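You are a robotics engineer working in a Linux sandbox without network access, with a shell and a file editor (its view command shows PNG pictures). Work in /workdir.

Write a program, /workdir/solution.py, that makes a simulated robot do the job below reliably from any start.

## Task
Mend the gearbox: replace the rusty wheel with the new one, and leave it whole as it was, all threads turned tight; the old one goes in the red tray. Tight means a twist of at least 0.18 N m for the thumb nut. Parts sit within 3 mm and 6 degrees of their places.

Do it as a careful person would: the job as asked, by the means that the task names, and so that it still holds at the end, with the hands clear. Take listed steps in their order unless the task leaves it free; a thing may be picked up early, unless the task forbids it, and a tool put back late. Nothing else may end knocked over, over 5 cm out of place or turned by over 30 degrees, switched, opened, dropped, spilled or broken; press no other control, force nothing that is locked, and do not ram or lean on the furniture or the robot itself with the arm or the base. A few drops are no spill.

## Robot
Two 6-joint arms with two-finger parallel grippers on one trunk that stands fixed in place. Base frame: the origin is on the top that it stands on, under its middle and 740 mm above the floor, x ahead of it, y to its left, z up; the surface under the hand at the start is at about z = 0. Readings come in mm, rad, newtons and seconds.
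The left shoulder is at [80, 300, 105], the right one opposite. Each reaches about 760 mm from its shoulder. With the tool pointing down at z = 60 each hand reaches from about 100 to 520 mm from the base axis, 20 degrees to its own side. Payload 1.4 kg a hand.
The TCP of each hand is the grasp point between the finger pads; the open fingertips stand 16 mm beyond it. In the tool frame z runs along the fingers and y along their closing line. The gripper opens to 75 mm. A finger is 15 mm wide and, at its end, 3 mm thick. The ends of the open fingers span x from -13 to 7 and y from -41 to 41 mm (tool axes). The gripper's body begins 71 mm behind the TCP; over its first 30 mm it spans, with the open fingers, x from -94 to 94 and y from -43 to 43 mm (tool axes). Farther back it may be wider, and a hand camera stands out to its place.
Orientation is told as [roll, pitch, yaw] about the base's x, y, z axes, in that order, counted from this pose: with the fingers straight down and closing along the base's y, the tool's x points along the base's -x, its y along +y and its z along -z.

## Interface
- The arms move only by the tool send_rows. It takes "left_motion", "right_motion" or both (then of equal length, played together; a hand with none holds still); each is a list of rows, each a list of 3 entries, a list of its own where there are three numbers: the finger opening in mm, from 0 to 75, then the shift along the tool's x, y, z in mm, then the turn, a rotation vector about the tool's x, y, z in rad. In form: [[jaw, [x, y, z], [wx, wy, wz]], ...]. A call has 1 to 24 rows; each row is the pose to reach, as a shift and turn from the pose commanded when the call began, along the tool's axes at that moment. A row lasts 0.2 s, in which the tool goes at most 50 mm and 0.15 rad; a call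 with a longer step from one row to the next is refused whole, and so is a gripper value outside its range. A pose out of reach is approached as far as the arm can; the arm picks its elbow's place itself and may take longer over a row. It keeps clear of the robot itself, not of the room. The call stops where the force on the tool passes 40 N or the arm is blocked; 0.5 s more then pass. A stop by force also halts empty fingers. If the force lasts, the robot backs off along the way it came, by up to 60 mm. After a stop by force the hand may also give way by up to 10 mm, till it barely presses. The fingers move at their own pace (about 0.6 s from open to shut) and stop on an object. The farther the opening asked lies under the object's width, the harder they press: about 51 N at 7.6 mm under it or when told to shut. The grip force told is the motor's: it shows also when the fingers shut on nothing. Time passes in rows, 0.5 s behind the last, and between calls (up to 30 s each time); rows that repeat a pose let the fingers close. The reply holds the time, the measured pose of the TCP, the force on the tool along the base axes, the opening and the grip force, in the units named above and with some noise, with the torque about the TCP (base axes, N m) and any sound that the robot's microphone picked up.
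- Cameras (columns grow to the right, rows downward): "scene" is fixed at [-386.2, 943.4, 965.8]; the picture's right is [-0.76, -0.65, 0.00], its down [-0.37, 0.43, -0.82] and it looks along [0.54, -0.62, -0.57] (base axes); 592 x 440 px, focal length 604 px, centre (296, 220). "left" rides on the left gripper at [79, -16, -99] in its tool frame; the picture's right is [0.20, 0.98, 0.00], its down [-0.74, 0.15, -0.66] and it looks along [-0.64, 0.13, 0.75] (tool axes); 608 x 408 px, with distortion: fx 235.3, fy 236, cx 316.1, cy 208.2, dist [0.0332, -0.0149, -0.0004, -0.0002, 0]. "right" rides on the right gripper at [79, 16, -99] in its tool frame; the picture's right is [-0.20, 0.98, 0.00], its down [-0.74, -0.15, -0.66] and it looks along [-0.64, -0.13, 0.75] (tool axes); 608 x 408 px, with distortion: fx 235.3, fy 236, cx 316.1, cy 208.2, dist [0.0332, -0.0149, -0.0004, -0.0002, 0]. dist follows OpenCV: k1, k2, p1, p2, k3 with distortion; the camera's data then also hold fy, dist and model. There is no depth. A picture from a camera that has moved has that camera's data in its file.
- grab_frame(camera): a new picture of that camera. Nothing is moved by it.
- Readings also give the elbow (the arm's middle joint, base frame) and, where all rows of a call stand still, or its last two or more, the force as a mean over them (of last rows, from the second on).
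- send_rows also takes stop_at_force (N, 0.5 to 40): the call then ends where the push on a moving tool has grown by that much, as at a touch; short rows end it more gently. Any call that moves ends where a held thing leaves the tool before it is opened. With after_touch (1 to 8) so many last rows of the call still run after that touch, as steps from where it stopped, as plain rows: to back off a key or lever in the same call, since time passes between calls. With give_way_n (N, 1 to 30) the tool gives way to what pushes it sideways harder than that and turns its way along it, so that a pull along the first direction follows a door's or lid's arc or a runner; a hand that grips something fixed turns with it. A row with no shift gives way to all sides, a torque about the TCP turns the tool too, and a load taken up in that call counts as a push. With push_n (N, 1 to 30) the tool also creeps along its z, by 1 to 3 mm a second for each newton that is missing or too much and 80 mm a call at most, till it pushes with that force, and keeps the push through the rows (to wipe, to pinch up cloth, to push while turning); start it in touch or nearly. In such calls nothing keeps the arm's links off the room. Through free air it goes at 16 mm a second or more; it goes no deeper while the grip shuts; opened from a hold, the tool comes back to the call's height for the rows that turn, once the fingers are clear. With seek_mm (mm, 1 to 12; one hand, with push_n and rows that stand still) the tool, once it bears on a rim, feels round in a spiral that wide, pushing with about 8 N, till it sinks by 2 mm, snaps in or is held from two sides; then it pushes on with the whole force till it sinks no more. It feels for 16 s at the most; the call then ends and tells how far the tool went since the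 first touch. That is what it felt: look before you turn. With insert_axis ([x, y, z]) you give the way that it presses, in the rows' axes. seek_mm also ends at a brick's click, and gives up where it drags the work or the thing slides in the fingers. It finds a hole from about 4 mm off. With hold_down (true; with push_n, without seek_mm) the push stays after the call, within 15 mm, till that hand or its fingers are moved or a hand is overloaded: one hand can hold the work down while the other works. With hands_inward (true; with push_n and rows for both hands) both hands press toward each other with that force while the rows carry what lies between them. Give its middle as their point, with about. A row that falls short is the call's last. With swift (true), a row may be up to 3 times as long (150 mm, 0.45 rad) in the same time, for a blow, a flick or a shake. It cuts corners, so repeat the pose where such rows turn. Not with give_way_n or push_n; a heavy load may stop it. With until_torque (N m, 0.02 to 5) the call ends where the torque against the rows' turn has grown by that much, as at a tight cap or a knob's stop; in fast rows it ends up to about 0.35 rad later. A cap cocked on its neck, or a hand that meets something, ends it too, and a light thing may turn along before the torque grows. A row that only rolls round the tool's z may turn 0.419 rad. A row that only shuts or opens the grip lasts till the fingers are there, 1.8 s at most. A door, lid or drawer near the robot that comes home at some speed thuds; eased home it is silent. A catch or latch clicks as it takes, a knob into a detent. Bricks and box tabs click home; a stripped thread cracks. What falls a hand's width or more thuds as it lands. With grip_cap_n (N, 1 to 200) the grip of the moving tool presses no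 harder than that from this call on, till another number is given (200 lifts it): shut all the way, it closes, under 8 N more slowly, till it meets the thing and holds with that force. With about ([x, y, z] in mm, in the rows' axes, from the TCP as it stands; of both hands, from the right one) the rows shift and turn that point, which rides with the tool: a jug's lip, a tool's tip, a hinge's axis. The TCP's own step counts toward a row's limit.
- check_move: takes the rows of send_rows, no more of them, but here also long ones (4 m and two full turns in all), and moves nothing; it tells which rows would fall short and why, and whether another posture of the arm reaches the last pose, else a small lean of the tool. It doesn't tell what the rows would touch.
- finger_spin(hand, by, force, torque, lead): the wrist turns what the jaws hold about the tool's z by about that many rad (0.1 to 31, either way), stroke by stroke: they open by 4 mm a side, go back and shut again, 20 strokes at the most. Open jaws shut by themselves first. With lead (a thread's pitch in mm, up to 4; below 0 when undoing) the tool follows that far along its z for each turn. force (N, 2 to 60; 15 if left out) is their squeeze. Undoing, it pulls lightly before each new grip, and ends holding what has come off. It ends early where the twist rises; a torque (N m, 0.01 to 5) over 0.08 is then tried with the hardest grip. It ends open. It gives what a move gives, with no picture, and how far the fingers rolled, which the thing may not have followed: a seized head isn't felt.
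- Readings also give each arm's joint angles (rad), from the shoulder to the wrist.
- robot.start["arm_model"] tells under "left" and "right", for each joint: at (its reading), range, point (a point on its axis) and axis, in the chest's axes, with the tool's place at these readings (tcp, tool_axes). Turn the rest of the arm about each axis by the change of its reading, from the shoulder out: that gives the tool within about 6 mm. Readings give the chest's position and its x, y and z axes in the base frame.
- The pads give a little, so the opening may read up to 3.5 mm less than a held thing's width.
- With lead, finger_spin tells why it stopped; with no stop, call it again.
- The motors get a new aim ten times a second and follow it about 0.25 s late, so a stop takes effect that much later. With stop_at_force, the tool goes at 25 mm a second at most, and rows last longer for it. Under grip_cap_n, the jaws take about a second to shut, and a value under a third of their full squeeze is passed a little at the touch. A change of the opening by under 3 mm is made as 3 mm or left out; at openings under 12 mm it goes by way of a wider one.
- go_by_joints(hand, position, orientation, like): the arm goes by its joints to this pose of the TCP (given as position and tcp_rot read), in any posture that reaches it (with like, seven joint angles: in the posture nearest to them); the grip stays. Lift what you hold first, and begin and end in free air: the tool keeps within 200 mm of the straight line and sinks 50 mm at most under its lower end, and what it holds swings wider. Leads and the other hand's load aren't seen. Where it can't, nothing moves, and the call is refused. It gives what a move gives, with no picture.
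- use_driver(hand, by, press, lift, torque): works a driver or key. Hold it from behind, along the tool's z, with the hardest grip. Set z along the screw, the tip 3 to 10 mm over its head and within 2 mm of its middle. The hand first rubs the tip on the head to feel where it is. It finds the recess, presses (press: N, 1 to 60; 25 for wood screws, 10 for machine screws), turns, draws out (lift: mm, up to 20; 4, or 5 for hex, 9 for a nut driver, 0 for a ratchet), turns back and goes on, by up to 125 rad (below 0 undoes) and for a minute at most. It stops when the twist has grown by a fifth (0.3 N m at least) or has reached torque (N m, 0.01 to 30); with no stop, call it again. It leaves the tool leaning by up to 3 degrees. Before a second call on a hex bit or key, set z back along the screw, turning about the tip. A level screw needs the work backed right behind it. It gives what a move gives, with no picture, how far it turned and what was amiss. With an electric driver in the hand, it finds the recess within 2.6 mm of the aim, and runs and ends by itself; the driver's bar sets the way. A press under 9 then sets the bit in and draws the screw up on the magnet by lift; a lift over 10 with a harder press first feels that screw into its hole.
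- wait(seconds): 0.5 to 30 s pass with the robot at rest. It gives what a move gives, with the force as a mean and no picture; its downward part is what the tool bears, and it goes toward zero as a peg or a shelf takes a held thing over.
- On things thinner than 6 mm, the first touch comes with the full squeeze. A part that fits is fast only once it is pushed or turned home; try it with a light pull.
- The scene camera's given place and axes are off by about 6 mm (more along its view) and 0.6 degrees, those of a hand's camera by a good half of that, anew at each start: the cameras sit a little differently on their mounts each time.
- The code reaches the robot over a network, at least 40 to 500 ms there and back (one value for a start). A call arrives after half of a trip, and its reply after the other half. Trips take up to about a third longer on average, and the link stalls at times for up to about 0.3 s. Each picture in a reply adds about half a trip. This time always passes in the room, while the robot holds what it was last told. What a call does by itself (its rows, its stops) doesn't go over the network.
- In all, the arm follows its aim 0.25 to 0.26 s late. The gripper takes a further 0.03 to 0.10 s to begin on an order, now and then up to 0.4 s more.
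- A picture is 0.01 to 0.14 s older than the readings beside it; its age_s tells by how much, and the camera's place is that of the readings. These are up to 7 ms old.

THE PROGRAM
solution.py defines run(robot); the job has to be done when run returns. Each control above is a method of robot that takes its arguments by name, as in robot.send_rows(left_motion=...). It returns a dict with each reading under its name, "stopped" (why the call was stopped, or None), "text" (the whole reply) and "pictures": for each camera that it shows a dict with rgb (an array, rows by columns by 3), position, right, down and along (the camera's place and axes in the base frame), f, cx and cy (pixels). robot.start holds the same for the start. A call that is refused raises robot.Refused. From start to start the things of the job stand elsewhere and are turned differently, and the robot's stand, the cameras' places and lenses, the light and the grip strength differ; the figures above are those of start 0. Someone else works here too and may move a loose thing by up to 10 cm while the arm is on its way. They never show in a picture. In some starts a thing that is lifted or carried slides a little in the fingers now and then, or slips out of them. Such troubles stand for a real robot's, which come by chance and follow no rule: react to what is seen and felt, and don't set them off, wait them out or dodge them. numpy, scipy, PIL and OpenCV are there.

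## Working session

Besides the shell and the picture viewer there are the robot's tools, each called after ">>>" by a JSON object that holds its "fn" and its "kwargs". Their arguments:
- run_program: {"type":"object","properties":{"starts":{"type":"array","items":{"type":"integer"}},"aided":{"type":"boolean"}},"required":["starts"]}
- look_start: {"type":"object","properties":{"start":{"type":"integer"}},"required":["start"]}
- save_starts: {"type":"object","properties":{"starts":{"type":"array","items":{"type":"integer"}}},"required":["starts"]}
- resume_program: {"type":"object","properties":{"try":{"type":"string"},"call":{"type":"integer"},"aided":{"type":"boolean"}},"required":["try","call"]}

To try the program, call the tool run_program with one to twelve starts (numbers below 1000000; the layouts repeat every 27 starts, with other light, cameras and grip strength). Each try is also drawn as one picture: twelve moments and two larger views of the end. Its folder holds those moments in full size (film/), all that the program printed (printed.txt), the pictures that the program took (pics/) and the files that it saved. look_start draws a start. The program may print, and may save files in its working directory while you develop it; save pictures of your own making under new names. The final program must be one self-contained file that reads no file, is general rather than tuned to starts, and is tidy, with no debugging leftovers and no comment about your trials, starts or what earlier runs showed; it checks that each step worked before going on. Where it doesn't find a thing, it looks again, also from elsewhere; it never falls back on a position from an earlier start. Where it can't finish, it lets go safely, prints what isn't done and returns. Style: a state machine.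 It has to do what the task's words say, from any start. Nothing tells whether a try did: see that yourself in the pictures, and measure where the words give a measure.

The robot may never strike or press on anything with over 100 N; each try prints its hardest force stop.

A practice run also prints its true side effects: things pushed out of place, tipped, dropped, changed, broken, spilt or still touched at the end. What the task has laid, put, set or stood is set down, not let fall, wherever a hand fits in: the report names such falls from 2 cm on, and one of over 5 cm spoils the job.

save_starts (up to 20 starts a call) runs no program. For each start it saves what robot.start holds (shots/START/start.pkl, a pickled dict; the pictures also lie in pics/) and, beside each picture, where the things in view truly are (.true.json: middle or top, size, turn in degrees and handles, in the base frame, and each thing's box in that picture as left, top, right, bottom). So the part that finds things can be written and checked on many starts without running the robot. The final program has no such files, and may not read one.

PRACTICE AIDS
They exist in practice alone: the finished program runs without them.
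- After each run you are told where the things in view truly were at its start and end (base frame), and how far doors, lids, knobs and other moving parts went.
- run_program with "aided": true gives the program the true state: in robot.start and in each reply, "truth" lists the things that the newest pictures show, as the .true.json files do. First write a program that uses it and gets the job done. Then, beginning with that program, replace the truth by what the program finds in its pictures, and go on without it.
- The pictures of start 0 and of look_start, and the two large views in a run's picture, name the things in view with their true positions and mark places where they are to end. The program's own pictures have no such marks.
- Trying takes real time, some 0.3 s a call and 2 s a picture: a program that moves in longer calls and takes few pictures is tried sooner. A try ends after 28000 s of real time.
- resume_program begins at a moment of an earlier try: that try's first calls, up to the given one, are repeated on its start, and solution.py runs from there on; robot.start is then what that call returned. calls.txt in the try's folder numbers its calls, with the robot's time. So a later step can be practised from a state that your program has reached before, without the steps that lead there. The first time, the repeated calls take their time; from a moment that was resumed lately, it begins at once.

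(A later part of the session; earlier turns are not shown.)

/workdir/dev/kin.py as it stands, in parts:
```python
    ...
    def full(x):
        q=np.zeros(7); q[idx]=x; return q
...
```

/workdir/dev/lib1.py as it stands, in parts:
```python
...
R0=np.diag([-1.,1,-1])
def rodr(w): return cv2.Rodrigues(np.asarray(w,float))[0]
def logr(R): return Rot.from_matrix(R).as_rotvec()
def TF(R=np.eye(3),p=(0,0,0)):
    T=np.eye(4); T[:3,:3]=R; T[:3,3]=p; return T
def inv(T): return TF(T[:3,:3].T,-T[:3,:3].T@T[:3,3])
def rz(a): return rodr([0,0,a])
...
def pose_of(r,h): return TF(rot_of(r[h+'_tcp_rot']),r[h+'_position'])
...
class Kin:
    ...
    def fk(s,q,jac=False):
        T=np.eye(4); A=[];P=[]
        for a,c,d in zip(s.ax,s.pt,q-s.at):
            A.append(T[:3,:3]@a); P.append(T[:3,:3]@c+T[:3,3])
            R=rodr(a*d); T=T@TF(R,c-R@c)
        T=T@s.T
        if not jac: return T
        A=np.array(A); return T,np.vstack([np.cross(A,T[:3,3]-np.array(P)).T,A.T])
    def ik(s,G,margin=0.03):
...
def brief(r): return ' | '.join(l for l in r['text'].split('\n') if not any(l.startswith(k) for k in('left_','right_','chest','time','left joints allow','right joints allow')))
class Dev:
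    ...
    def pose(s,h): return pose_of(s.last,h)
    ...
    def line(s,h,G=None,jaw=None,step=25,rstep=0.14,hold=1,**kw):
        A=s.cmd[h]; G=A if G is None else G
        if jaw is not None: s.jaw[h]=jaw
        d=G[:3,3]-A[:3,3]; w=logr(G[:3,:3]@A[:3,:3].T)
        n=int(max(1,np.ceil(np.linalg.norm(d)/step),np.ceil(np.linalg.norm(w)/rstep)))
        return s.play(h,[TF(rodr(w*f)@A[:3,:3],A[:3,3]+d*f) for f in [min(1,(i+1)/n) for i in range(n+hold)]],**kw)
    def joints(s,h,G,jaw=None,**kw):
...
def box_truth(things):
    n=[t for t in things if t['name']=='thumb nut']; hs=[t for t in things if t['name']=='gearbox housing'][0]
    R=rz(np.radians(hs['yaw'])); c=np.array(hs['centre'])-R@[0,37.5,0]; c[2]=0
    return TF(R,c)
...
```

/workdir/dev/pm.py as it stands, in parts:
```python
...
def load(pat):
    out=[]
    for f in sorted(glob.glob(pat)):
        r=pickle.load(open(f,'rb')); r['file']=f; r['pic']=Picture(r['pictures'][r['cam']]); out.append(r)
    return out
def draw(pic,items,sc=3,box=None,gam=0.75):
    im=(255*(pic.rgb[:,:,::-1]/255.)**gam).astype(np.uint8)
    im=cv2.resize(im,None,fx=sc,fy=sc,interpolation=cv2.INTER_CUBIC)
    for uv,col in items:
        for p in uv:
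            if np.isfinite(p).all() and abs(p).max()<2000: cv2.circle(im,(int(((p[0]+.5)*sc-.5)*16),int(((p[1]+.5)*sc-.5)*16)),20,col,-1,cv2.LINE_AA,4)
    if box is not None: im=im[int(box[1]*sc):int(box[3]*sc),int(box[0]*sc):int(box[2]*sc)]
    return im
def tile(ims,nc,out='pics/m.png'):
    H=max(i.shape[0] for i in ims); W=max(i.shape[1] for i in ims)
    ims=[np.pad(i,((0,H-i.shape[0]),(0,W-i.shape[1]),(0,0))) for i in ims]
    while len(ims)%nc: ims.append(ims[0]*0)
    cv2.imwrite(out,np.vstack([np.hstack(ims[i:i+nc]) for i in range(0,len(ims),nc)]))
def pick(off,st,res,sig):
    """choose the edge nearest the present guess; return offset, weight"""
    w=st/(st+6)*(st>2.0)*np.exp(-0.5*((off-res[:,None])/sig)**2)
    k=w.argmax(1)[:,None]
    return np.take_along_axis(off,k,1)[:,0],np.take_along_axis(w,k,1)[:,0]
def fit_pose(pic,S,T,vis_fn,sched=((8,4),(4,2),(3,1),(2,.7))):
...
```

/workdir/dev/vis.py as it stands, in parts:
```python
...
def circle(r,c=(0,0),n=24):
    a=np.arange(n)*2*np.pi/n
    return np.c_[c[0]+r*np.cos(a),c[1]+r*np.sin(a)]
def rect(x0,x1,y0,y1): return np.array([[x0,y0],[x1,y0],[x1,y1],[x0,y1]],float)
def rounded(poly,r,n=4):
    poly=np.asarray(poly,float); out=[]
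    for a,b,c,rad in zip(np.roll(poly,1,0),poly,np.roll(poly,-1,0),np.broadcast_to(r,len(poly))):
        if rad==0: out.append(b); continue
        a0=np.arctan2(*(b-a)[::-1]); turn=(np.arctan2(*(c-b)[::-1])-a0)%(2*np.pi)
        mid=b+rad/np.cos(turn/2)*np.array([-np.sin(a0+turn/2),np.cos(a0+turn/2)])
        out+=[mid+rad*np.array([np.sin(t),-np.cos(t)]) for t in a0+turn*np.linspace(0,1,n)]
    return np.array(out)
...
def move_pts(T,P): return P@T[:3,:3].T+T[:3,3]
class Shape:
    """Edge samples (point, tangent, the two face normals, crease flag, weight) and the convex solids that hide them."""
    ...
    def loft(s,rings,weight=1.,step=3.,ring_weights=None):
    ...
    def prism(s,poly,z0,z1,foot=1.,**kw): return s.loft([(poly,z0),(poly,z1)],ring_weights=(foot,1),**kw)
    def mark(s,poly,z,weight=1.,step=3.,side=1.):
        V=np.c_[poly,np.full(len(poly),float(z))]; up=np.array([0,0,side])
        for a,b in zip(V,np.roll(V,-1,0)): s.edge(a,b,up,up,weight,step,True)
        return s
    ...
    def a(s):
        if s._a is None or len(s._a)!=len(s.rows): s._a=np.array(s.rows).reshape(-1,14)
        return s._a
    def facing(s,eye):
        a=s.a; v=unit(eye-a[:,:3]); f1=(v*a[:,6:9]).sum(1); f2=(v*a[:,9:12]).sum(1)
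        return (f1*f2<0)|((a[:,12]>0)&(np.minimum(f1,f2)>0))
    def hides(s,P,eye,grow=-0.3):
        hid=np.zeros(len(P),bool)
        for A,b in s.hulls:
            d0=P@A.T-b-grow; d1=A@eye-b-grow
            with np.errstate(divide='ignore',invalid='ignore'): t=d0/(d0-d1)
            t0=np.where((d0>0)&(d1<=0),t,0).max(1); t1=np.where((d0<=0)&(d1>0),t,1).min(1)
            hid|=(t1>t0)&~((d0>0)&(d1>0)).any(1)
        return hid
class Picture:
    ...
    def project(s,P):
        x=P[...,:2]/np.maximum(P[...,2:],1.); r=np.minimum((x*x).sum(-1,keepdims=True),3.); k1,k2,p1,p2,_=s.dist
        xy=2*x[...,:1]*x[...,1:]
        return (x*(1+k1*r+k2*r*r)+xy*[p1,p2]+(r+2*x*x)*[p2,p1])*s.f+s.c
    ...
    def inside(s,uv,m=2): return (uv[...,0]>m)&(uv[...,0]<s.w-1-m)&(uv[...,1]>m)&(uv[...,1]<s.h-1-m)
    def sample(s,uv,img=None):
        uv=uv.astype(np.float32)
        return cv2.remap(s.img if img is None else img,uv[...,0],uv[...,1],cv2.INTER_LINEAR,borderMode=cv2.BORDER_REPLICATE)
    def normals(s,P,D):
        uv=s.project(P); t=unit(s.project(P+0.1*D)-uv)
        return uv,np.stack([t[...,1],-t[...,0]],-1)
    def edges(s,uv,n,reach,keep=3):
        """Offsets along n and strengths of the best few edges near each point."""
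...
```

```bash
cd /workdir; cat >> dev/pm.py <<'E'
FG=pickle.load(open('/workdir/dev/fing.pkl','rb'))
def finger_shape(h,jaw):
    S=Shape()
    for sg in(-1,1):
        def ring(x0,x1,t):
            y=sorted([sg*(jaw/2-.3),sg*(jaw/2+t)]); return rect(x0,x1,*y)
        S.loft([(ring(-75,8,28),-75),(ring(-68,8,27),-52),(ring(-31,7,9),-11),(ring(-7,7,4),17)],weight=0)
    S.prism(rect(-70,42,-70,70),-130,-68,weight=0)
    return S
def visible(pic,S,T,blockers=(),grow=-0.3):
    eye=inv(T)[:3,3]; P=move_pts(T,S.a[:,:3]); uv=pic.project(P)
    m=S.facing(eye)&pic.inside(uv,3)&(P[:,2]>20)&(uv[:,1]<290); k=np.flatnonzero(m)
    k=k[~S.hides(S.a[k,:3],eye,grow)]
    for B,TB in blockers:
        Ti=inv(TB); k=k[~B.hides(move_pts(Ti,P[k]),Ti[:3,3],0.5)]
    m[:]=False; m[k]=True
    return m
def blue_map(pic):
    r,b=pic.img[...,0],pic.img[...,2]
    return np.clip(((b-r)/(b+r+10)-0.05)/0.1,0,1)
def cem(score,T,sig,center,n=1500,iters=7,seed=0):
    rng=np.random.default_rng(seed); mu=np.zeros(6); C=np.diag(np.array(sig,float)**2); c=np.array(center,float)
    for it in range(iters):
        X=rng.multivariate_normal(mu,C,n); X[0]=mu
        R=Rot.from_rotvec(X[:,3:]).as_matrix(); t=X[:,:3]+c-R@c
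        sc=score(T[:3,:3]@R,t@T[:3,:3].T+T[:3,3])-0.002*((X/sig)**2).sum(1)
        k=np.argsort(-sc)[:n//25]; mu=X[k].mean(0); C=0.85*np.cov(X[k].T)+0.15*C
    R=rodr(mu[3:]); return T@TF(R,mu[:3]+c-R@c),sc[k].mean()
def plate_points():
    out=[]
    for d,v in((-4,1),(-10,1),(5,-1),(12,-1)):
        p=Shape().mark(rect(-120-d,120+d,-75-d,75+d),10,step=14).a[:,:3]
        p=p[~((p[:,1]>40)&(abs(p[:,0])<36))&~((v>0)&(p[:,1]<0)&(p[:,1]>-68)&(abs(p[:,0])<58))]; out.append(np.c_[p,np.full(len(p),v)])
    p=Shape().mark(rect(-50,50,-61,-52),10,step=10).mark(rect(-84,84,-28,28),28,step=12).a[:,:3]; out.append(np.c_[p,np.full(len(p),-1)])
    return np.vstack(out)
def coarse_box(pic,T,blockers):
    PP=plate_points(); P=move_pts(T,PP[:,:3]); B=cv2.GaussianBlur(blue_map(pic),(0,0),1.5)
    def score(R,t):
        uv=pic.project(np.einsum('nij,pj->npi',R,PP[:,:3])+t[:,None])
        return (pic.sample(uv,B)*pic.inside(uv)*PP[:,3]-0.3*(PP[:,3]>0)*~pic.inside(uv)*-1).mean(1)
    return cem(score,T,[18,18,8,.06,.06,.07],[0,0,10])
E
cat > dev/model1.py <<'E'
PAR=dict(pz=10,pu=120,pv=75,lu=56,lv0=-66,lv1=-47.5,bu=90,bv=34,br=10,bz=28,baru=12,barz=26,barv=150,su=33,sv0=49,sv1=67,sz=30,scu=25,scv=58,scr=4.7,scz=33,
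 cz=46,cv1=22,cvl=-16,cvr=-16,cul=-33,cur=-6,cv0=-38,cr=7,cu=90,cr2=7,ku=-20.5,kv=-26,kr=8.5,kz=62,ksr=3.8,ksz=65,
 nr=14.8,nh=4,nzl=63.5,nzr=63,hu=-21,hr=10.3,hz=62,xu=21,xr0=12,xr1=11,xz0=49,xz1=73,aw=6.5,az=72,av=104,rv=97,rr=14,rr1=11,rz1=99,rz0=88,rz2=103)
def build(p):
    globals().update(p); S=Shape()
    S.tag='plate'; S.prism(rect(-pu,pu,-pv,pv),0,pz,foot=0.5,step=4)
    S.tag='label'; S.mark(rect(-lu,lu,lv0,lv1),pz,step=4)
    S.tag='body'; S.prism(rounded(rect(-bu,bu,-bv,bv),br),pz,bz,foot=0.3,step=4)
    S.tag='bar'; S.prism(rect(-baru,baru,bv,barv),18,barz,foot=0,step=4)
    S.tag='strap'; S.prism(rect(-su,su,sv0,sv1),barz,sz,foot=0)
    for g in(-1,1): S.prism(circle(scr,(g*scu,scv),12),sz,scz,foot=0)
    S.tag='cover'; S.prism(rounded([(-cu,cvl),(cul,cv0),(cur,cv0),(cu,cvr),(cu,cv1),(-cu,cv1)],[cr,cr2,cr2,cr,cr,cr],3),42,cz,foot=0.5,step=4)
    S.tag='knob'; S.prism(circle(kr,(ku,kv),16),cz,kz); S.prism(circle(ksr,(ku,kv),12),kz,ksz,foot=0)
    S.tag='nut'
    for g,z in((-1,nzl),(1,nzr)): S.prism(circle(nr,(74*g,0)),z-17,z); S.mark(circle(nh,(74*g,0),12),z)
    S.tag='hub'; S.prism(circle(hr,(hu,0)),cz,hz,foot=0.3)
    S.tag='crank'; S.loft([(circle(xr0,(xu,0)),xz0),(circle(xr1,(xu,0)),xz1)]); S.prism(rect(xu-aw,xu+aw,8,av),az-6,az,foot=0.3)
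    S.loft([(circle(7,(xu,rv)),78),(circle(rr,(xu,rv)),rz0),(circle(rr,(xu,rv)),rz1),(circle(rr1,(xu,rv)),rz2)],ring_weights=(0,1,1,1))
    return S
E
cat >> dev/pm.py <<'E'
def bundle(build,PAR,data,fixed=(),sched=((3,1.5),(3,1),(2,.7),(2,.6)),prior=0.3,pose_prior=None):
    """data: dicts with pic,T,block. Refines PAR and each T."""
    names=[k for k in PAR if k not in fixed]; P0=dict(PAR); PAR=dict(PAR)
    for reach,sig in sched:
        S=build(PAR); A=S.a; dP=[]
        for k in names:
            q=dict(PAR); q[k]+=1e-3; B=build(q).a
            dP.append((B[:,:3]-A[:,:3])*1e3 if len(B)==len(A) else A[:,:3]*0)
        dP=np.stack(dP,-1); M=[]
        for d in data:
            m=visible(d['pic'],S,d['T'],d['block']); uv,n=d['pic'].normals(move_pts(d['T'],A[m,:3]),A[m,3:6]@d['T'][:3,:3].T)
            M.append((m,uv,n)+d['pic'].edges(uv,n,reach))
        x=np.zeros(len(names))
        for it in range(5):
            H=np.eye(len(names))*prior; b=-prior*(x+np.array([PAR[k]-P0[k] for k in names])); keep=[]; ee=[]
            for d,(m,uv,n,off,st) in zip(data,M):
                T=d['T']; pic=d['pic']; P=move_pts(T,A[m,:3]+dP[m]@x); cur=pic.project(P); res=((cur-uv)*n).sum(1)
                o,w=pick(off,st,res,sig); w=w*A[m,13]
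                g=np.stack([((pic.project(P+0.01*e)-cur)*n).sum(1)*100 for e in np.eye(3)],1); c=P.mean(0)
                Jp=np.c_[g,np.cross(P-c,g)]; Jm=np.einsum('ni,nik->nk',g@T[:3,:3],dP[m]); r=o-res
                Hp=np.linalg.inv(Jp.T@(Jp*w[:,None])+np.diag(d.get('damp',[.01]*3+[100]*3))); Hpm=Jp.T@(Jm*w[:,None]); bp=Jp.T@(w*r)
                H+=Jm.T@(Jm*w[:,None])-Hpm.T@Hp@Hpm; b+=Jm.T@(w*r)-Hpm.T@Hp@bp; keep.append((Hp,Hpm,bp,c)); ee.append(np.sqrt((w*r*r).sum()/w.sum())); d['q']=w.sum()/A[m,13].sum(); d['w']=(m,w,r)
            dx=np.linalg.solve(H,b); x+=dx
            for d,(Hp,Hpm,bp,c) in zip(data,keep):
                e=Hp@(bp-Hpm@dx); R=rodr(e[3:]); d['T']=TF(R,c-R@c+e[:3])@d['T']
        for k,v in zip(names,x): PAR[k]+=v
        print(reach,sig,'rms',np.mean(ee).round(3),'q',np.mean([d['q'] for d in data]).round(3))
    print({k:round(float(v),2) for k,v in PAR.items()})
    return PAR
E
cat > dev/ba1.py <<'E'
import sys; sys.path.insert(0,'dev')
from pm import *
exec(open('dev/model1.py').read())
S=build(PAR); data=[]
for run in sorted(glob.glob('runs/00[67]_start*')):
    s=int(run.split('start')[1]); G=box_truth(json.load(open(f'shots/{s}/pics/000_scene.true.json'))['things'])
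    for r in load(run+'/snap_*orb.pkl')+load(run+'/snap_*roll.pkl'):
        h=r['cam']; pic=r['pic']; C=FG['X'][(s,h)]; block=[(finger_shape(h,r[h+'_opening']),inv(C))]
        T,sc=coarse_box(pic,inv(pose_of(r,h)@C)@G,block)
        T,q=fit_pose(pic,S,T,lambda T:visible(pic,S,T,block))
        data.append(dict(pic=pic,T=T,block=block,q=q,sc=sc,s=s,h=h,C=C,G=G,read=pose_of(r,h),file=r['file'],joints=r[h+'_joint angles']))
print(np.array([d['q'] for d in data]))
good=[d for d in data if d['q']>0.36]; print(len(good),len(data))
PAR=bundle(build,PAR,good,fixed=('pu',))
pickle.dump((PAR,[{k:v for k,v in d.items() if k not in('pic','block')} for d in data]),open('dev/ba1.pkl','wb'))
S=build(PAR)
tile([draw(d['pic'],[(d['pic'].project(move_pts(d['T'],S.a[visible(d['pic'],S,d['T'],d['block']),:3])),(0,255,0))],2.6,(130,0,490,240)) for d in [good[0],good[7],good[16],good[40]]],2)
E
time python3 dev/ba1.py
```

```text
[0.54 0.56 0.54 0.56 0.56 0.43 0.52 0.49 0.54 0.49 0.57 0.55 0.56 0.54 0.52 0.44 0.52 0.49 0.26 0.48 0.24 0.45 0.49 0.48 0.42 0.47 0.51 0.47 0.44 0.45 0.45 0.41 0.42 0.47 0.5  0.46 0.46 0.49 0.29
 0.52 0.49 0.47 0.28 0.49 0.43 0.47 0.54 0.47 0.49 0.51 0.47 0.55 0.41 0.44 0.41 0.39 0.38 0.45 0.49 0.46 0.53 0.24 0.47 0.49 0.52 0.51 0.53 0.49 0.52 0.52 0.54 0.51 0.54 0.5  0.55 0.53 0.49 0.46
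 0.48 0.44 0.43 0.48 0.51 0.47 0.48 0.5  0.49 0.5 ]
83 88
3 1.5 rms 0.551 q 0.683
3 1 rms 0.445 q 0.649
2 0.7 rms 0.368 q 0.601
2 0.6 rms 0.337 q 0.573
{'pz': 6.95, 'pu': 120.0, 'pv': 74.64, 'lu': 55.54, 'lv0': -65.55, 'lv1': -47.03, 'bu': 90.07, 'bv': 33.91, 'br': 13.36, 'bz': 23.76, 'baru': 12.76, 'barz': 20.07, 'barv': 150.27, 'su': 33.25, 'sv0': 49.22, 'sv1': 66.92, 'sz': 24.4, 'scu': 25.13, 'scv': 58.11, 'scr': 5.66, 'scz': 27.95, 'cz': 42.82, 'cv1': 22.05, 'cvl': -15.31, 'cvr': -16.73, 'cul': -35.27, 'cur': -7.3, 'cv0': -38.28, 'cr': 7.23, 'cu': 90.32, 'cr2': 7.75, 'ku': -21.27, 'kv': -26.1, 'kr': 8.9, 'kz': 58.47, 'ksr': 4.04, 'ksz': 60.77, 'nr': 14.67, 'nh': 4.2, 'nzl': 60.1, 'nzr': 60.11, 'hu': -21.05, 'hr': 10.44, 'hz': 56.69, 'xu': 21.36, 'xr0': 12.9, 'xr1': 13.08, 'xz0': 45.17, 'xz1': 69.58, 'aw': 6.88, 'az': 69.56, 'av': 103.6, 'rv': 96.97, 'rr': 14.95, 'rr1': 11.06, 'rz1': 95.58, 'rz0': 83.77, 'rz2': 99.81}
real	0m47.151s
user	0m46.789s
sys	0m3.071s
```

View /workdir/pics/m.png

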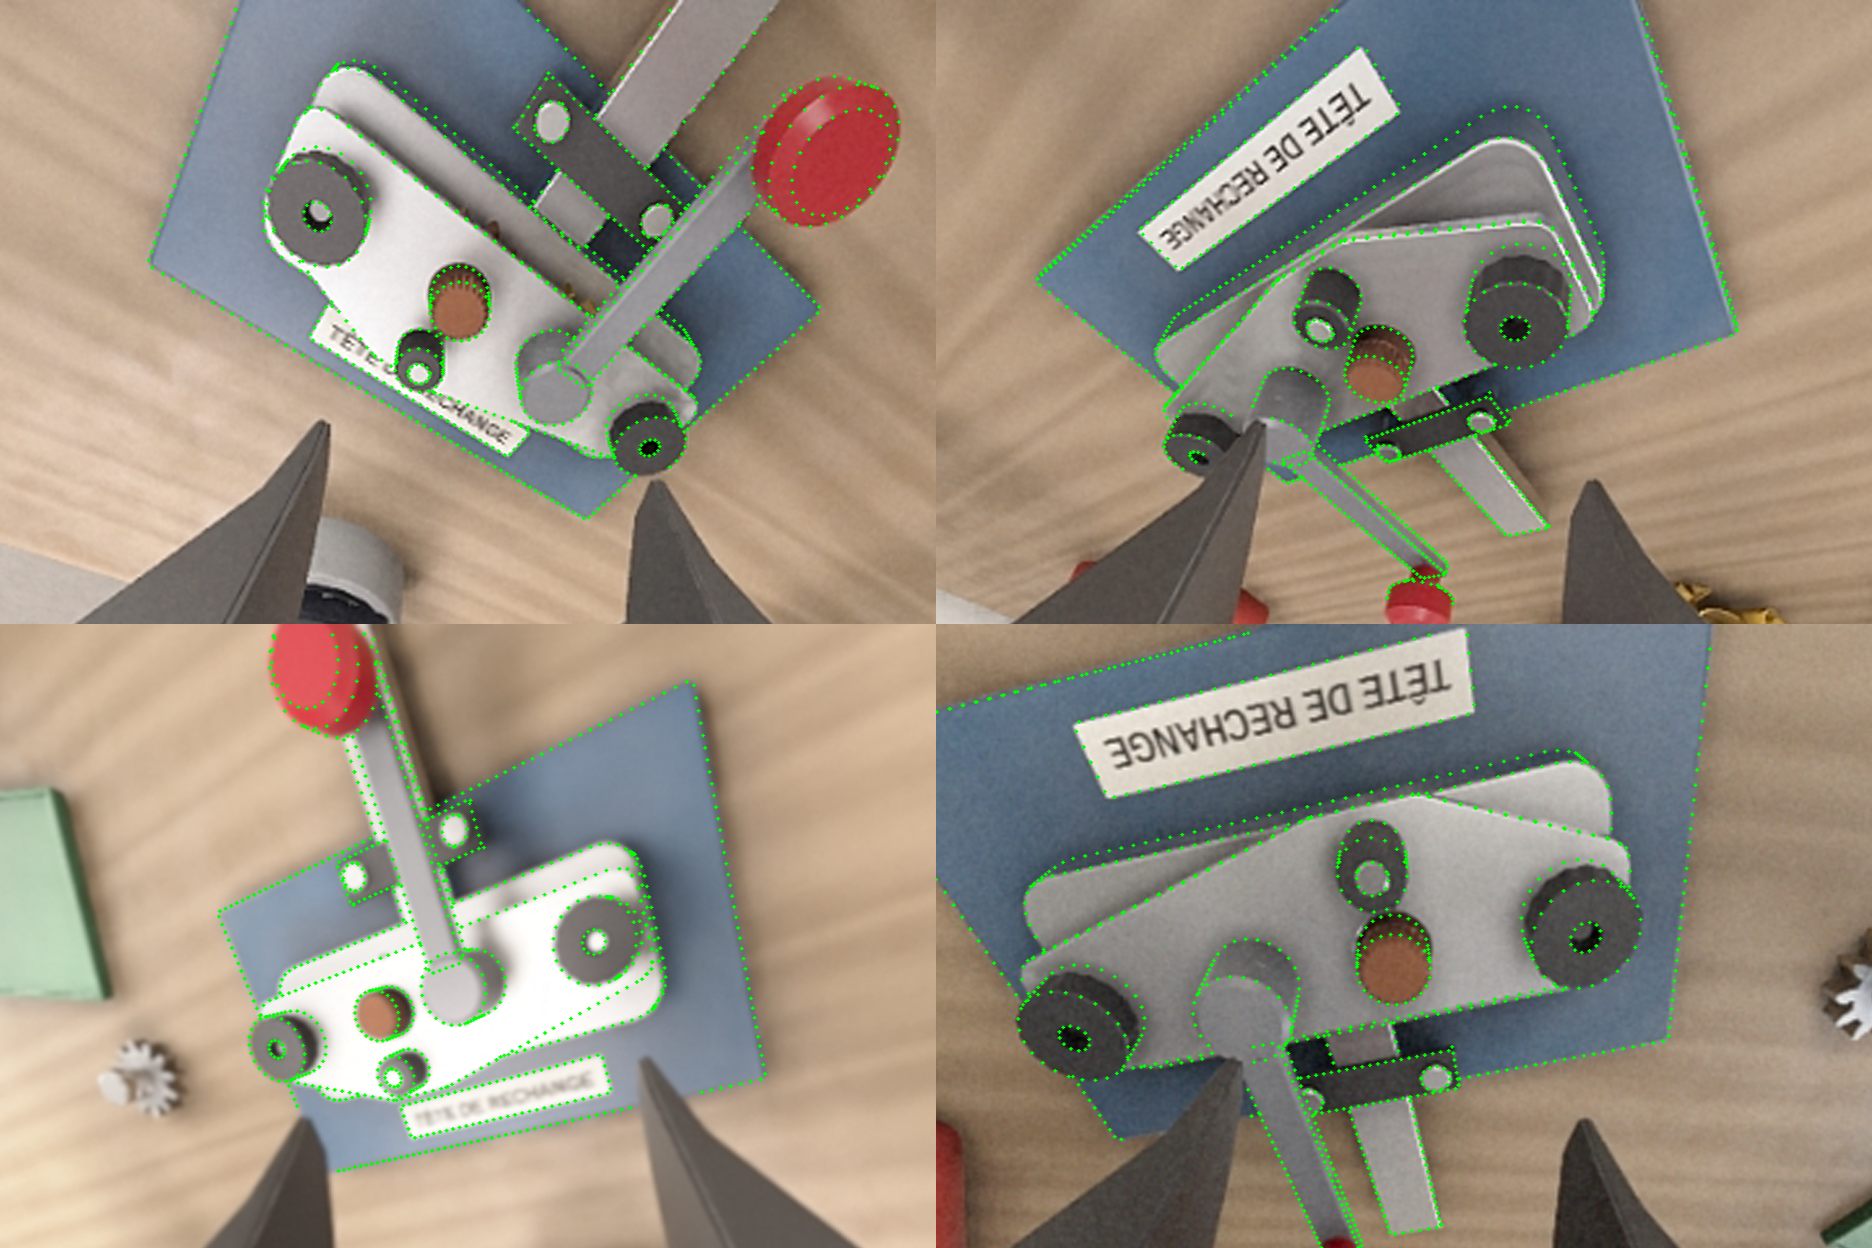

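```bash
cd /workdir; python3 - <<'E'
import re
s=open('dev/model1.py').read()
s="""PAR={'pz': 10.1, 'pu': 120.0, 'pv': 74.64, 'lu': 55.54, 'lv0': -65.55, 'lv1': -47.03, 'bu': 90.07, 'bv': 33.91, 'br': 12, 'bz': 27, 'baru': 12.76, 'barz': 23.2, 'barv': 150.27, 'su': 33.25, 'sv0': 49.22, 'sv1': 66.92, 'sz': 27.5, 'scu': 25.13, 'scv': 58.11, 'scr': 5.66, 'scz': 31, 'cz': 46, 'cv1': 22.05, 'cvl': -15.31, 'cvr': -16.73, 'cul': -35.27, 'cur': -7.3, 'cv0': -38.28, 'cr': 7.23, 'cu': 90.32, 'cr2': 7.75, 'ku': -21.27, 'kv': -26.1, 'kr': 8.9, 'kz': 61.6, 'ksr': 4.04, 'ksz': 64, 'nr': 14.67, 'nh': 4.2, 'nzl': 63.3, 'nzr': 63.2, 'hu': -21.05, 'hr': 10.44, 'hz': 60, 'xu': 21.36, 'xr0': 12.9, 'xr1': 13.08, 'xz0': 48.3, 'xz1': 72.7, 'aw': 6.88, 'az': 72.6, 'av': 103.6, 'rv': 96.97, 'rr': 14.95, 'rr1': 11.06, 'rz1': 98.7, 'rz0': 86.9, 'rz2': 103}
"""+s[s.index('def build'):]
open('dev/model1.py','w').write(s)
s=open('dev/ba1.py').read()
s=s.replace("fixed=('pu',)","fixed=('nzr',)").replace("        data.append(","""        for seed in (1,2,3):
            if q<0.4:
                T2,sc=coarse_box(pic,(inv(pose_of(r,h)@C)@G)@TF(p=np.random.default_rng(seed).normal(0,8,3)),block); T2,q2=fit_pose(pic,S,T2,lambda T:visible(pic,S,T,block),((12,6),(8,4),(4,2),(3,1),(2,.7)))
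                if q2>q: T,q=T2,q2
        data.append(""")
open('dev/ba1.py','w').write(s)
E
python3 dev/ba1.py
cat > dev/an1.py <<'E'
import sys; sys.path.insert(0,'dev')
from pm import *
PAR,data=pickle.load(open('dev/ba1.pkl','rb'))
st=pickle.load(open('shots/0/start.pkl','rb'))
for s in (26,3,9,16,0,29):
  for h in('left','right'):
    D=[d for d in data if d['s']==s and d['h']==h and d['q']>.4]; K=Kin(st,h)
    if s in(26,3):
      for d in D[:6]:
        tr=d['G']@inv(d['T'])@inv(d['C']); rd=d['read']; q=np.array(d['joints'])[K.idx]; T,J=K.fk(q,True)
        e=np.r_[tr[:3,3]-rd[:3,3],logr(tr[:3,:3]@rd[:3,:3].T)]
        print(s,h,q,e[:3],np.degrees(e[3:]),'dq',np.degrees(np.linalg.solve(J,e)),'fk',(T[:3,3]-rd[:3,3]).round(1))
    def f(x):
        r=[]
        for d in D:
            q=np.array(d['joints'])[K.idx]; C=d['C']@TF(rodr(x[15:18]/100),x[12:15])
            G=d['G']@TF(rz(x[9]/100),x[6:9]); tr=G@inv(d['T'])@inv(C); T=K.fk(q+x[:6]/100)@inv(K.fk(q))@d['read']
            r+=[*(tr[:3,3]-T[:3,3]),*(200*logr(tr[:3,:3]@T[:3,:3].T))]
        return np.r_[r,x[:6]*.05,x[6:9]*1,x[9:12]*1,x[12:15]*.3,x[15:18]*.5]
    o=least_squares(f,np.zeros(18)); r=o.fun[:6*len(D)].reshape(-1,6)
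    print('==',s,h,len(D),'off',np.degrees(o.x[:6]/100),'G',o.x[6:10],'cam',o.x[12:],'rms',r[:,:3].std(0),np.degrees(r[:,3:].std(0)/200))
E
python3 dev/an1.py
```

```text
[0.64 0.65 0.65 0.67 0.64 0.47 0.63 0.62 0.64 0.61 0.65 0.65 0.64 0.65 0.61 0.54 0.57 0.55 0.26 0.56 0.23 0.53 0.55 0.56 0.53 0.57 0.6  0.59 0.54 0.54 0.54 0.5  0.53 0.55 0.62 0.59 0.56 0.59 0.59
 0.62 0.58 0.56 0.6  0.6  0.56 0.58 0.66 0.59 0.61 0.6  0.47 0.62 0.51 0.54 0.51 0.48 0.49 0.53 0.6  0.59 0.59 0.25 0.58 0.56 0.61 0.63 0.66 0.58 0.63 0.62 0.68 0.65 0.63 0.6  0.66 0.64 0.58 0.58
 0.6  0.54 0.55 0.58 0.64 0.57 0.57 0.58 0.59 0.58]
85 88
3 1.5 rms 0.526 q 0.69
3 1 rms 0.442 q 0.649
2 0.7 rms 0.367 q 0.597
2 0.6 rms 0.334 q 0.572
{'pz': 10.69, 'pu': 119.29, 'pv': 74.26, 'lu': 55.29, 'lv0': -65.3, 'lv1': -46.89, 'bu': 89.81, 'bv': 33.82, 'br': 13.3, 'bz': 27.01, 'baru': 12.72, 'barz': 23.34, 'barv': 149.84, 'su': 33.08, 'sv0': 49.08, 'sv1': 66.77, 'sz': 27.58, 'scu': 25.07, 'scv': 57.98, 'scr': 5.64, 'scz': 31.11, 'cz': 45.9, 'cv1': 21.98, 'cvl': -15.27, 'cvr': -16.56, 'cul': -35.34, 'cur': -7.28, 'cv0': -38.16, 'cr': 7.09, 'cu': 90.09, 'cr2': 8.46, 'ku': -21.24, 'kv': -26.05, 'kr': 8.88, 'kz': 61.36, 'ksr': 4.04, 'ksz': 63.69, 'nr': 14.64, 'nh': 4.19, 'nzl': 62.97, 'nzr': 63.2, 'hu': -21.01, 'hr': 10.44, 'hz': 59.6, 'xu': 21.35, 'xr0': 12.86, 'xr1': 13.07, 'xz0': 48.11, 'xz1': 72.45, 'aw': 6.96, 'az': 72.24, 'av': 103.28, 'rv': 96.88, 'rr': 14.93, 'rr1': 11.05, 'rz1': 98.38, 'rz0': 86.63, 'rz2': 102.61}
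26 left [ 1.18  0.11  1.5   1.42  1.5  -1.67] [ 5.99 15.13 -7.36] [3.83 0.54 4.4 ] dq [-1.27  1.12  0.12  2.29  1.31  3.01] fk [0.4 0.1 0.1]
26 left [ 1.61  0.08  1.83  1.05  2.04 -1.41] [11.71 14.01 -9.49] [ 2.5  -0.66  4.13] dq [-1.64  1.08  0.89  1.76  0.98  2.64] fk [0.3 0.1 0. ]
26 left [ 1.18 -0.18  1.93  1.12  1.61 -1.11] [ 3.05 13.43 -7.62] [3.2  1.05 4.  ] dq [-1.27  1.21  0.17  2.08  0.97  2.57] fk [ 0.  -0.5  0.3]
26 left [ 1.61  0.01  1.75  1.32  2.01 -1.  ] [ 9.07 13.03 -6.46] [ 2.23 -1.06  4.06] dq [-1.5   0.75  1.19  1.51  1.12  2.76] fk [-0.1 -0.6  0.3]
26 left [ 1.17  0.14  1.56  1.4   1.69 -0.54] [ 2.54 10.26 -4.06] [2.95 0.22 4.06] dq [-1.08  1.32 -0.11  1.94  1.08  2.96] fk [ 0.4 -0.3 -0. ]
26 left [ 1.4   0.05  1.63  1.22  1.79 -0.39] [ 5.7  12.61 -8.  ] [3.02 0.22 4.1 ] dq [-1.35  0.97  0.66  1.96  0.92  2.67] fk [ 0.2 -0.4 -0.2]
== 26 left 14 off [-1.49  1.07  0.3   1.98  0.92  3.19] G [-1.45 -1.08 -0.02  0.56] cam [-0.99 -0.45 -0.85  0.07 -0.46  0.21] rms [0.61 1.02 1.59] [0.22 0.18 0.24]
26 right [ 1.61  0.23  1.65  1.41  2.   -1.57] [ 7.19 -2.14  2.54] [-0.41 -3.52 -0.1 ] dq [ 0.16  0.12  0.89 -0.08  3.42  0.88] fk [ 0.  -0.3  0.3]
26 right [ 0.94  0.05  1.67  1.21  1.21 -1.43] [ 3.26 -6.56 -4.02] [-3.17 -1.64 -0.74] dq [ 0.62  0.57 -0.18  0.95  3.41  0.72] fk [ 0.1 -0.2  0.2]
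26 right [ 1.55 -0.21  1.92  1.21  1.94 -1.39] [ 7.19 -4.81  0.54] [-1.36 -2.99 -0.96] dq [0.09 0.34 0.61 0.48 3.17 0.37] fk [ 0.3 -0.5  0.1]
26 right [ 1.36 -0.08  1.84  1.2   1.69 -1.29] [ 5.96 -5.53 -0.37] [-2.03 -2.71 -0.57] dq [0.38 0.45 0.26 0.74 3.2  0.37] fk [ 0.2 -0.2 -0. ]
26 right [ 1.13  0.14  1.55  1.36  1.57 -0.86] [ 5.31 -5.5  -0.25] [-2.53 -2.37 -0.77] dq [ 0.39  0.64 -0.21  0.86  3.3   0.87] fk [ 0.5 -0.7  0. ]
26 right [ 1.33  0.46  1.24  1.46  1.82 -0.29] [ 5.84 -2.88  0.27] [-1.6  -2.81 -0.45] dq [ 0.27  0.62 -0.16  0.61  3.1   0.8 ] fk [ 0.5 -0.3  0.4]
== 26 right 12 off [0.32 0.17 0.33 0.63 3.19 1.03] G [ 1.38 -0.68 -0.01 -0.35] cam [ 0.56 -0.06  0.23  0.23  0.39 -0.09] rms [0.53 0.62 0.96] [0.18 0.08 0.19]
3 left [ 1.36  0.03  1.75  1.36  1.57 -1.74] [-14.67  -9.13   0.21] [-3.23  1.51 -1.12] dq [ 2.02 -1.48  1.19 -2.56 -2.14  0.89] fk [ 0.  -0.  -0.1]
3 left [ 1.34  0.14  1.63  1.36  1.57 -1.02] [-15.25  -9.56  -0.95] [-3.02  1.42 -1.52] dq [ 2.14 -1.34  1.22 -2.51 -2.06  0.63] fk [ 0.3 -0.2  0.4]
3 left [ 1.26  0.22  1.54  1.38  1.57 -0.34] [-13.84  -9.41  -1.12] [-3.39  1.11 -1.44] dq [ 1.91 -1.72  1.79 -2.97 -2.08  0.48] fk [ 0.1 -0.1  0.1]
3 left [1.17 0.24 1.52 1.38 1.57 0.33] [-12.69  -8.99  -0.09] [-3.55  0.69 -1.47] dq [ 1.78 -1.99  2.12 -3.12 -2.04  0.31] fk [0.2 0.3 0. ]
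3 left [1.09 0.16 1.62 1.37 1.57 1.01] [-11.98  -9.37   2.25] [-3.43  0.36 -1.38] dq [ 1.83 -1.84  1.63 -2.67 -1.91  0.44] fk [-0.  -0.2  0.1]
3 left [1.06 0.04 1.75 1.36 1.57 1.74] [-11.36  -9.46   4.26] [-3.44  0.31 -1.21] dq [ 1.78 -1.8   1.31 -2.38 -1.94  0.57] fk [ 0.4 -0.4 -0.1]
== 3 left 6 off [ 1.95 -1.51  1.35 -2.69 -1.96  0.52] G [ 0.57  0.25  0.05 -0.03] cam [ 0.33  0.11  0.54 -0.13  0.04 -0.21] rms [0.45 0.44 0.83] [0.1  0.03 0.14]
3 right [1.08 0.08 1.7  1.36 1.57 1.75] [ 11.73 -18.97  -7.53] [-5.95  1.08  1.47] dq [-2.76  3.02 -2.07  4.8   1.83 -4.24] fk [ 0.1 -0.6 -0.1]
3 right [1.1  0.2  1.57 1.37 1.57 1.02] [ 12.98 -19.07  -4.6 ] [-5.67  0.99  1.45] dq [-2.61  2.81 -2.11  4.81  1.65 -4.07] fk [-0.1 -0.   0.2]
3 right [1.18 0.28 1.47 1.39 1.57 0.34] [ 15.26 -18.84  -1.95] [-6.18  0.93  1.39] dq [-2.66  3.17 -2.75  5.64  1.47 -4.06] fk [ 0.4 -0.3  0.2]
3 right [ 1.28  0.29  1.46  1.4   1.57 -0.33] [ 17.88 -18.86  -1.38] [-6.55  0.66  1.48] dq [-2.94  3.09 -2.54  5.89  1.29 -4.41] fk [ 0.2 -0.2  0.2]
3 right [ 1.35  0.21  1.56  1.38  1.57 -1.01] [ 18.78 -18.44  -3.52] [-6.28 -0.16  1.32] dq [-3.05  2.34 -1.23  4.97  1.55 -4.36] fk [ 0.1 -0.5 -0. ]
3 right [ 1.37  0.09  1.7   1.36  1.57 -1.75] [ 17.99 -18.34  -6.37] [-6.36 -0.21  1.58] dq [-3.35  2.21 -0.87  4.85  1.47 -4.93] fk [ 0.1 -0.3 -0.1]
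== 3 right 6 off [-2.95  2.6  -1.09  4.4   1.97 -3.75] G [ 0.74 -0.35 -0.08 -0.43] cam [ 1.01  0.28 -1.81  0.    0.69 -0.1 ] rms [0.49 0.58 1.21] [0.19 0.15 0.07]
== 9 left 6 off [ 1.67 -0.16  0.86 -1.69  0.35  3.48] G [ 0.31  0.08  0.04 -0.05] cam [ 0.46 -0.17  0.42 -0.05  0.07 -0.27] rms [0.28 0.35 0.95] [0.11 0.07 0.13]
== 9 right 6 off [-0.52  0.36  0.25  0.85  1.25  0.44] G [ 0.09 -0.07 -0.01 -0.08] cam [0.59 0.23 0.06 0.1  0.55 0.13] rms [0.25 0.25 0.65] [0.13 0.08 0.06]
== 16 left 6 off [ 0.34  1.12 -0.39  0.87  1.97 -0.92] G [-0.29 -0.04 -0.06  0.07] cam [-0.26 -0.03 -0.83 -0.02 -0.2   0.05] rms [0.47 0.41 0.71] [0.09 0.08 0.15]
== 16 right 6 off [ 1.14 -0.43  0.68 -1.06  1.11  1.17] G [-0.14  0.13  0.01  0.05] cam [-0.25  0.17  0.26 -0.09  0.27  0.42] rms [0.36 0.24 0.64] [0.07 0.08 0.15]
== 0 left 6 off [-0.01  0.54 -0.09  0.85  1.06  0.38] G [-0.1  -0.07 -0.03  0.08] cam [-0.66 -0.4  -0.85 -0.08 -0.14  0.34] rms [0.3  0.36 0.63] [0.1  0.1  0.12]
== 0 right 6 off [ 1.44  0.13  0.25 -1.08  1.33 -3.  ] G [ 0.02  0.01 -0.    0.04] cam [-0.73  0.36  0.31  0.21  0.12  0.47] rms [0.26 0.15 0.81] [0.05 0.04 0.05]
== 29 left 6 off [ 1.59  0.03  0.35 -0.85  2.44  2.69] G [ 0.05  0.05  0.   -0.02] cam [-0.28 -0.07  0.03 -0.06 -0.05  0.09] rms [0.29 0.2  0.73] [0.09 0.05 0.15]
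== 29 right 5 off [-1.53  0.63  0.16  1.64  0.05  0.47] G [ 0.03 -0.03 -0.01 -0.09] cam [ 0.36 -0.2  -0.26 -0.05  0.4   0.13] rms [0.27 0.1  0.65] [0.13 0.1  0.1 ]
```

```bash
cd /workdir; cat > dev/e5.py <<'E'
def run(robot):
    D=Dev(robot); h='left'; K=D.kin[h]
    base=TF(rz(-.9)@R0,[260,170,70]); D.joints(h,TF(rz(-.9)@R0,[260,170,110])); D.line(h,base)
    def rep(tag):
        qc,_=K.ik(D.cmd[h]); T=D.pose(h)
        print(tag,'cmd',D.cmd[h][:3,3]-base[:3,3],'got',T[:3,3]-base[:3,3],'qerr',((D.q(h)-qc)*1000).round(0),'F',D.last[h+'_force'],D.last['stopped'] or '',brief(D.last))
    rep('0')
    D.last=robot.wait(seconds=2); rep('w')
    for ax in range(3):
        for d in [1,1,1,1,1,-1,-1,-1,-1,-1,-1,-1,1,1]:
            T=D.cmd[h].copy(); T[ax,3]+=d*.8; D.line(h,T,hold=0); rep('xyz'[ax])
    D.line(h,jaw=0,hold=4)
    T=D.cmd[h].copy(); T[2,3]=30; D.line(h,T); rep('low')
    T=D.cmd[h].copy(); T[2,3]=-10; D.line(h,T,step=3,stop_at_force=6); rep('touch')
    D.line(h); rep('hold')
    for d in (-2,-2,-2,-2,-2,2,2,2,2,2,2,2,2):
        T=D.cmd[h].copy(); T[2,3]+=d; D.line(h,T); rep('z')
    D.line(h,hold=12,push_n=8); rep('push')
    D.cmd[h]=D.pose(h)
    D.line(h); rep('hold')
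    T=D.cmd[h].copy(); T[2,3]+=30; D.line(h,T); rep('up')
E
cat dev/lib1.py dev/e5.py > solution.py
```

```text
(no output)
```

>>> {"fn": "run_program", "kwargs": {"starts": [0]}}

```text
start 0: the program ran to its end; ended at 69 s after 65 calls; force stops 0; side effects: none; picture: runs/008_start0/film.png
truly, at the start (base frame, mm): gearbox housing middle [251.0, -32.0, 29.0], turned -91.0 degrees; new wheel middle [442.0, 218.0, 17.0], turned 31.0 degrees; gear cover middle [205.0, -31.0, 53.0], turned -91.0 degrees; thumb nut middle [215.0, 43.0, 55.0], turned -91.0 degrees; thumb nut middle [212.0, -105.0, 55.0], turned -91.0 degrees; crank middle [263.0, -54.0, 76.0], turned -76.0 degrees; rusty wheel middle [214.0, -10.0, 45.0], turned -91.0 degrees; scrap top [333.0, -290.0, 4.0], turned -62.0 degrees; red tray middle [333.0, -290.0, 16.0], turned -62.0 degrees; green parts tray middle [340.0, 260.0, 6.0], turned -90.0 degrees; opener leaflet middle [599.0, 339.0, 133.0], turned -91.0 degrees; yellow t-shirt middle [568.0, -33.0, 38.0], its own corners (two of the hem, then the upper outer ends) [[653.0, -44.0, 2.0], [563.0, -60.0, 2.0], [550.0, 67.0, 1.0], [625.0, -108.0, 2.0]], the middle of its top edge [479.0, 27.0, 1.0], 17% lying open
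truly, at the end (base frame, mm): gearbox housing middle [251.0, -32.0, 29.0], turned -91.0 degrees; new wheel middle [442.0, 218.0, 17.0], turned 31.0 degrees; gear cover middle [205.0, -31.0, 53.0], turned -91.0 degrees; thumb nut middle [215.0, 43.0, 55.0], turned -91.0 degrees; thumb nut middle [212.0, -105.0, 55.0], turned -91.0 degrees; crank middle [263.0, -54.0, 76.0], turned -76.0 degrees; rusty wheel middle [214.0, -10.0, 45.0], turned -91.0 degrees; scrap top [333.0, -290.0, 4.0], turned -62.0 degrees; green parts tray middle [340.0, 260.0, 6.0], turned -90.0 degrees; red tray middle [333.0, -290.0, 16.0], turned -62.0 degrees; yellow t-shirt middle [568.0, -33.0, 38.0], its own corners (two of the hem, then the upper outer ends) [[653.0, -44.0, 2.0], [563.0, -60.0, 2.0], [550.0, 67.0, 1.0], [625.0, -108.0, 2.0]], the middle of its top edge [479.0, 27.0, 1.0], 17% lying open; opener leaflet middle [599.0, 339.0, 133.0], turned -91.0 degrees
ged by as much as was asked; the commanded pose now lies on the row's line, as far along as the tool got stopped in row 8 (left hand): the force on the tool changed by as much as was asked; the commanded pose now lies on the row's line, as far along as the tool got
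touch cmd [  0.2   0.3 -54. ] got [  0.2   0.3 -54. ] qerr [-0.  0. -1.  1. -1. -0.] F [-0.3, -0.1, 0.9] stopped in row 8 (left hand): the force on the tool changed by as much as was asked; the commanded pose now lies on the row's line, as far along as the tool got stopped in row 8 (left hand): the force on the tool changed by as much as was asked; the commanded pose now lies on the row's line, as far along as the tool got
hold cmd [  0.2   0.3 -54. ] got [  0.1   0.2 -54. ] qerr [-0.  0. -1.  1. -1. -0.] F [1.0, -0.2, 0.4]  
z cmd [  0.2   0.3 -56. ] got [  0.1  -0.2 -54.1] qerr [ 2. -3. -5.  7. -1. -0.] F [0.4, -0.9, 2.6]  
z cmd [  0.2   0.3 -58. ] got [ -0.1  -0.2 -54.2] qerr [  2.  -7. -10.  15.  -1.  -0.] F [0.2, -0.3, 3.5]  
z cmd [  0.2   0.3 -60. ] got [ -0.1  -0.2 -54.3] qerr [  2. -10. -15.  23.  -1.  -0.] F [1.6, -0.4, 6.3]  
z cmd [  0.2   0.3 -62. ] got [  0.1   0.  -54.5] qerr [  2. -14. -17.  31.  -1.  -0.] F [0.7, -0.2, 6.9]  
z cmd [  0.2   0.3 -64. ] got [  0.    0.  -54.5] qerr [  2. -18. -22.  40.  -1.  -0.] F [1.0, -1.0, 8.9]  
z cmd [  0.2   0.3 -62. ] got [  0.1   0.  -54.4] qerr [  2. -14. -17.  31.  -1.  -0.] F [0.7, -1.4, 6.4]  
z cmd [  0.2   0.3 -60. ] got [  0.1   0.1 -54.3] qerr [  2. -10. -13.  23.  -1.  -0.] F [1.0, -0.8, 4.2]  
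z cmd [  0.2   0.3 -58. ] got [  0.1   0.1 -54.2] qerr [  2.  -7. -10.  15.  -1.  -0.] F [-0.2, -0.1, 4.2]  
z cmd [  0.2   0.3 -56. ] got [  0.    0.1 -54.2] qerr [ 2. -3. -5.  7. -1. -0.] F [-0.2, -0.7, 2.6]  
z cmd [  0.2   0.3 -54. ] got [ -0.1   0.2 -54. ] qerr [-0.  0. -1. -1. -1. -0.] F [0.2, 0.5, 1.0]  
z cmd [  0.2   0.3 -52. ] got [ -0.3   0.2 -53.9] qerr [ 2.  4.  4. -5. -1. -0.] F [-0.6, 0.3, -0.5]  
z cmd [  0.2   0.3 -50. ] got [ -0.9   0.6 -52.6] qerr [ 2.  6.  4. -5. -1. -0.] F [-0.6, -0.4, -0.9]  
z cmd [  0.2   0.3 -48. ] got [ -1.    0.6 -50.7] qerr [ 2.  6.  5. -6. -1. -0.] F [0.8, -0.3, -1.0]  
push cmd [  0.2   0.3 -48. ] got [  0.8  -0.8 -55. ] qerr [  2.  10.  18. -34.   1.  -0.] F [-0.2, -0.8, 10.2]  
hold cmd [  0.8  -0.8 -55. ] got [  0.8  -0.8 -55. ] qerr [-1.  0. -1.  2.  1. -1.] F [0.1, -0.1, 9.4]  
up cmd [  0.8  -0.8 -25. ] got [ -0.6   0.9 -40.5] qerr [ -1.  30.  35. -47.   1.  -1.] F [-0.2, -0.1, -1.3]
```

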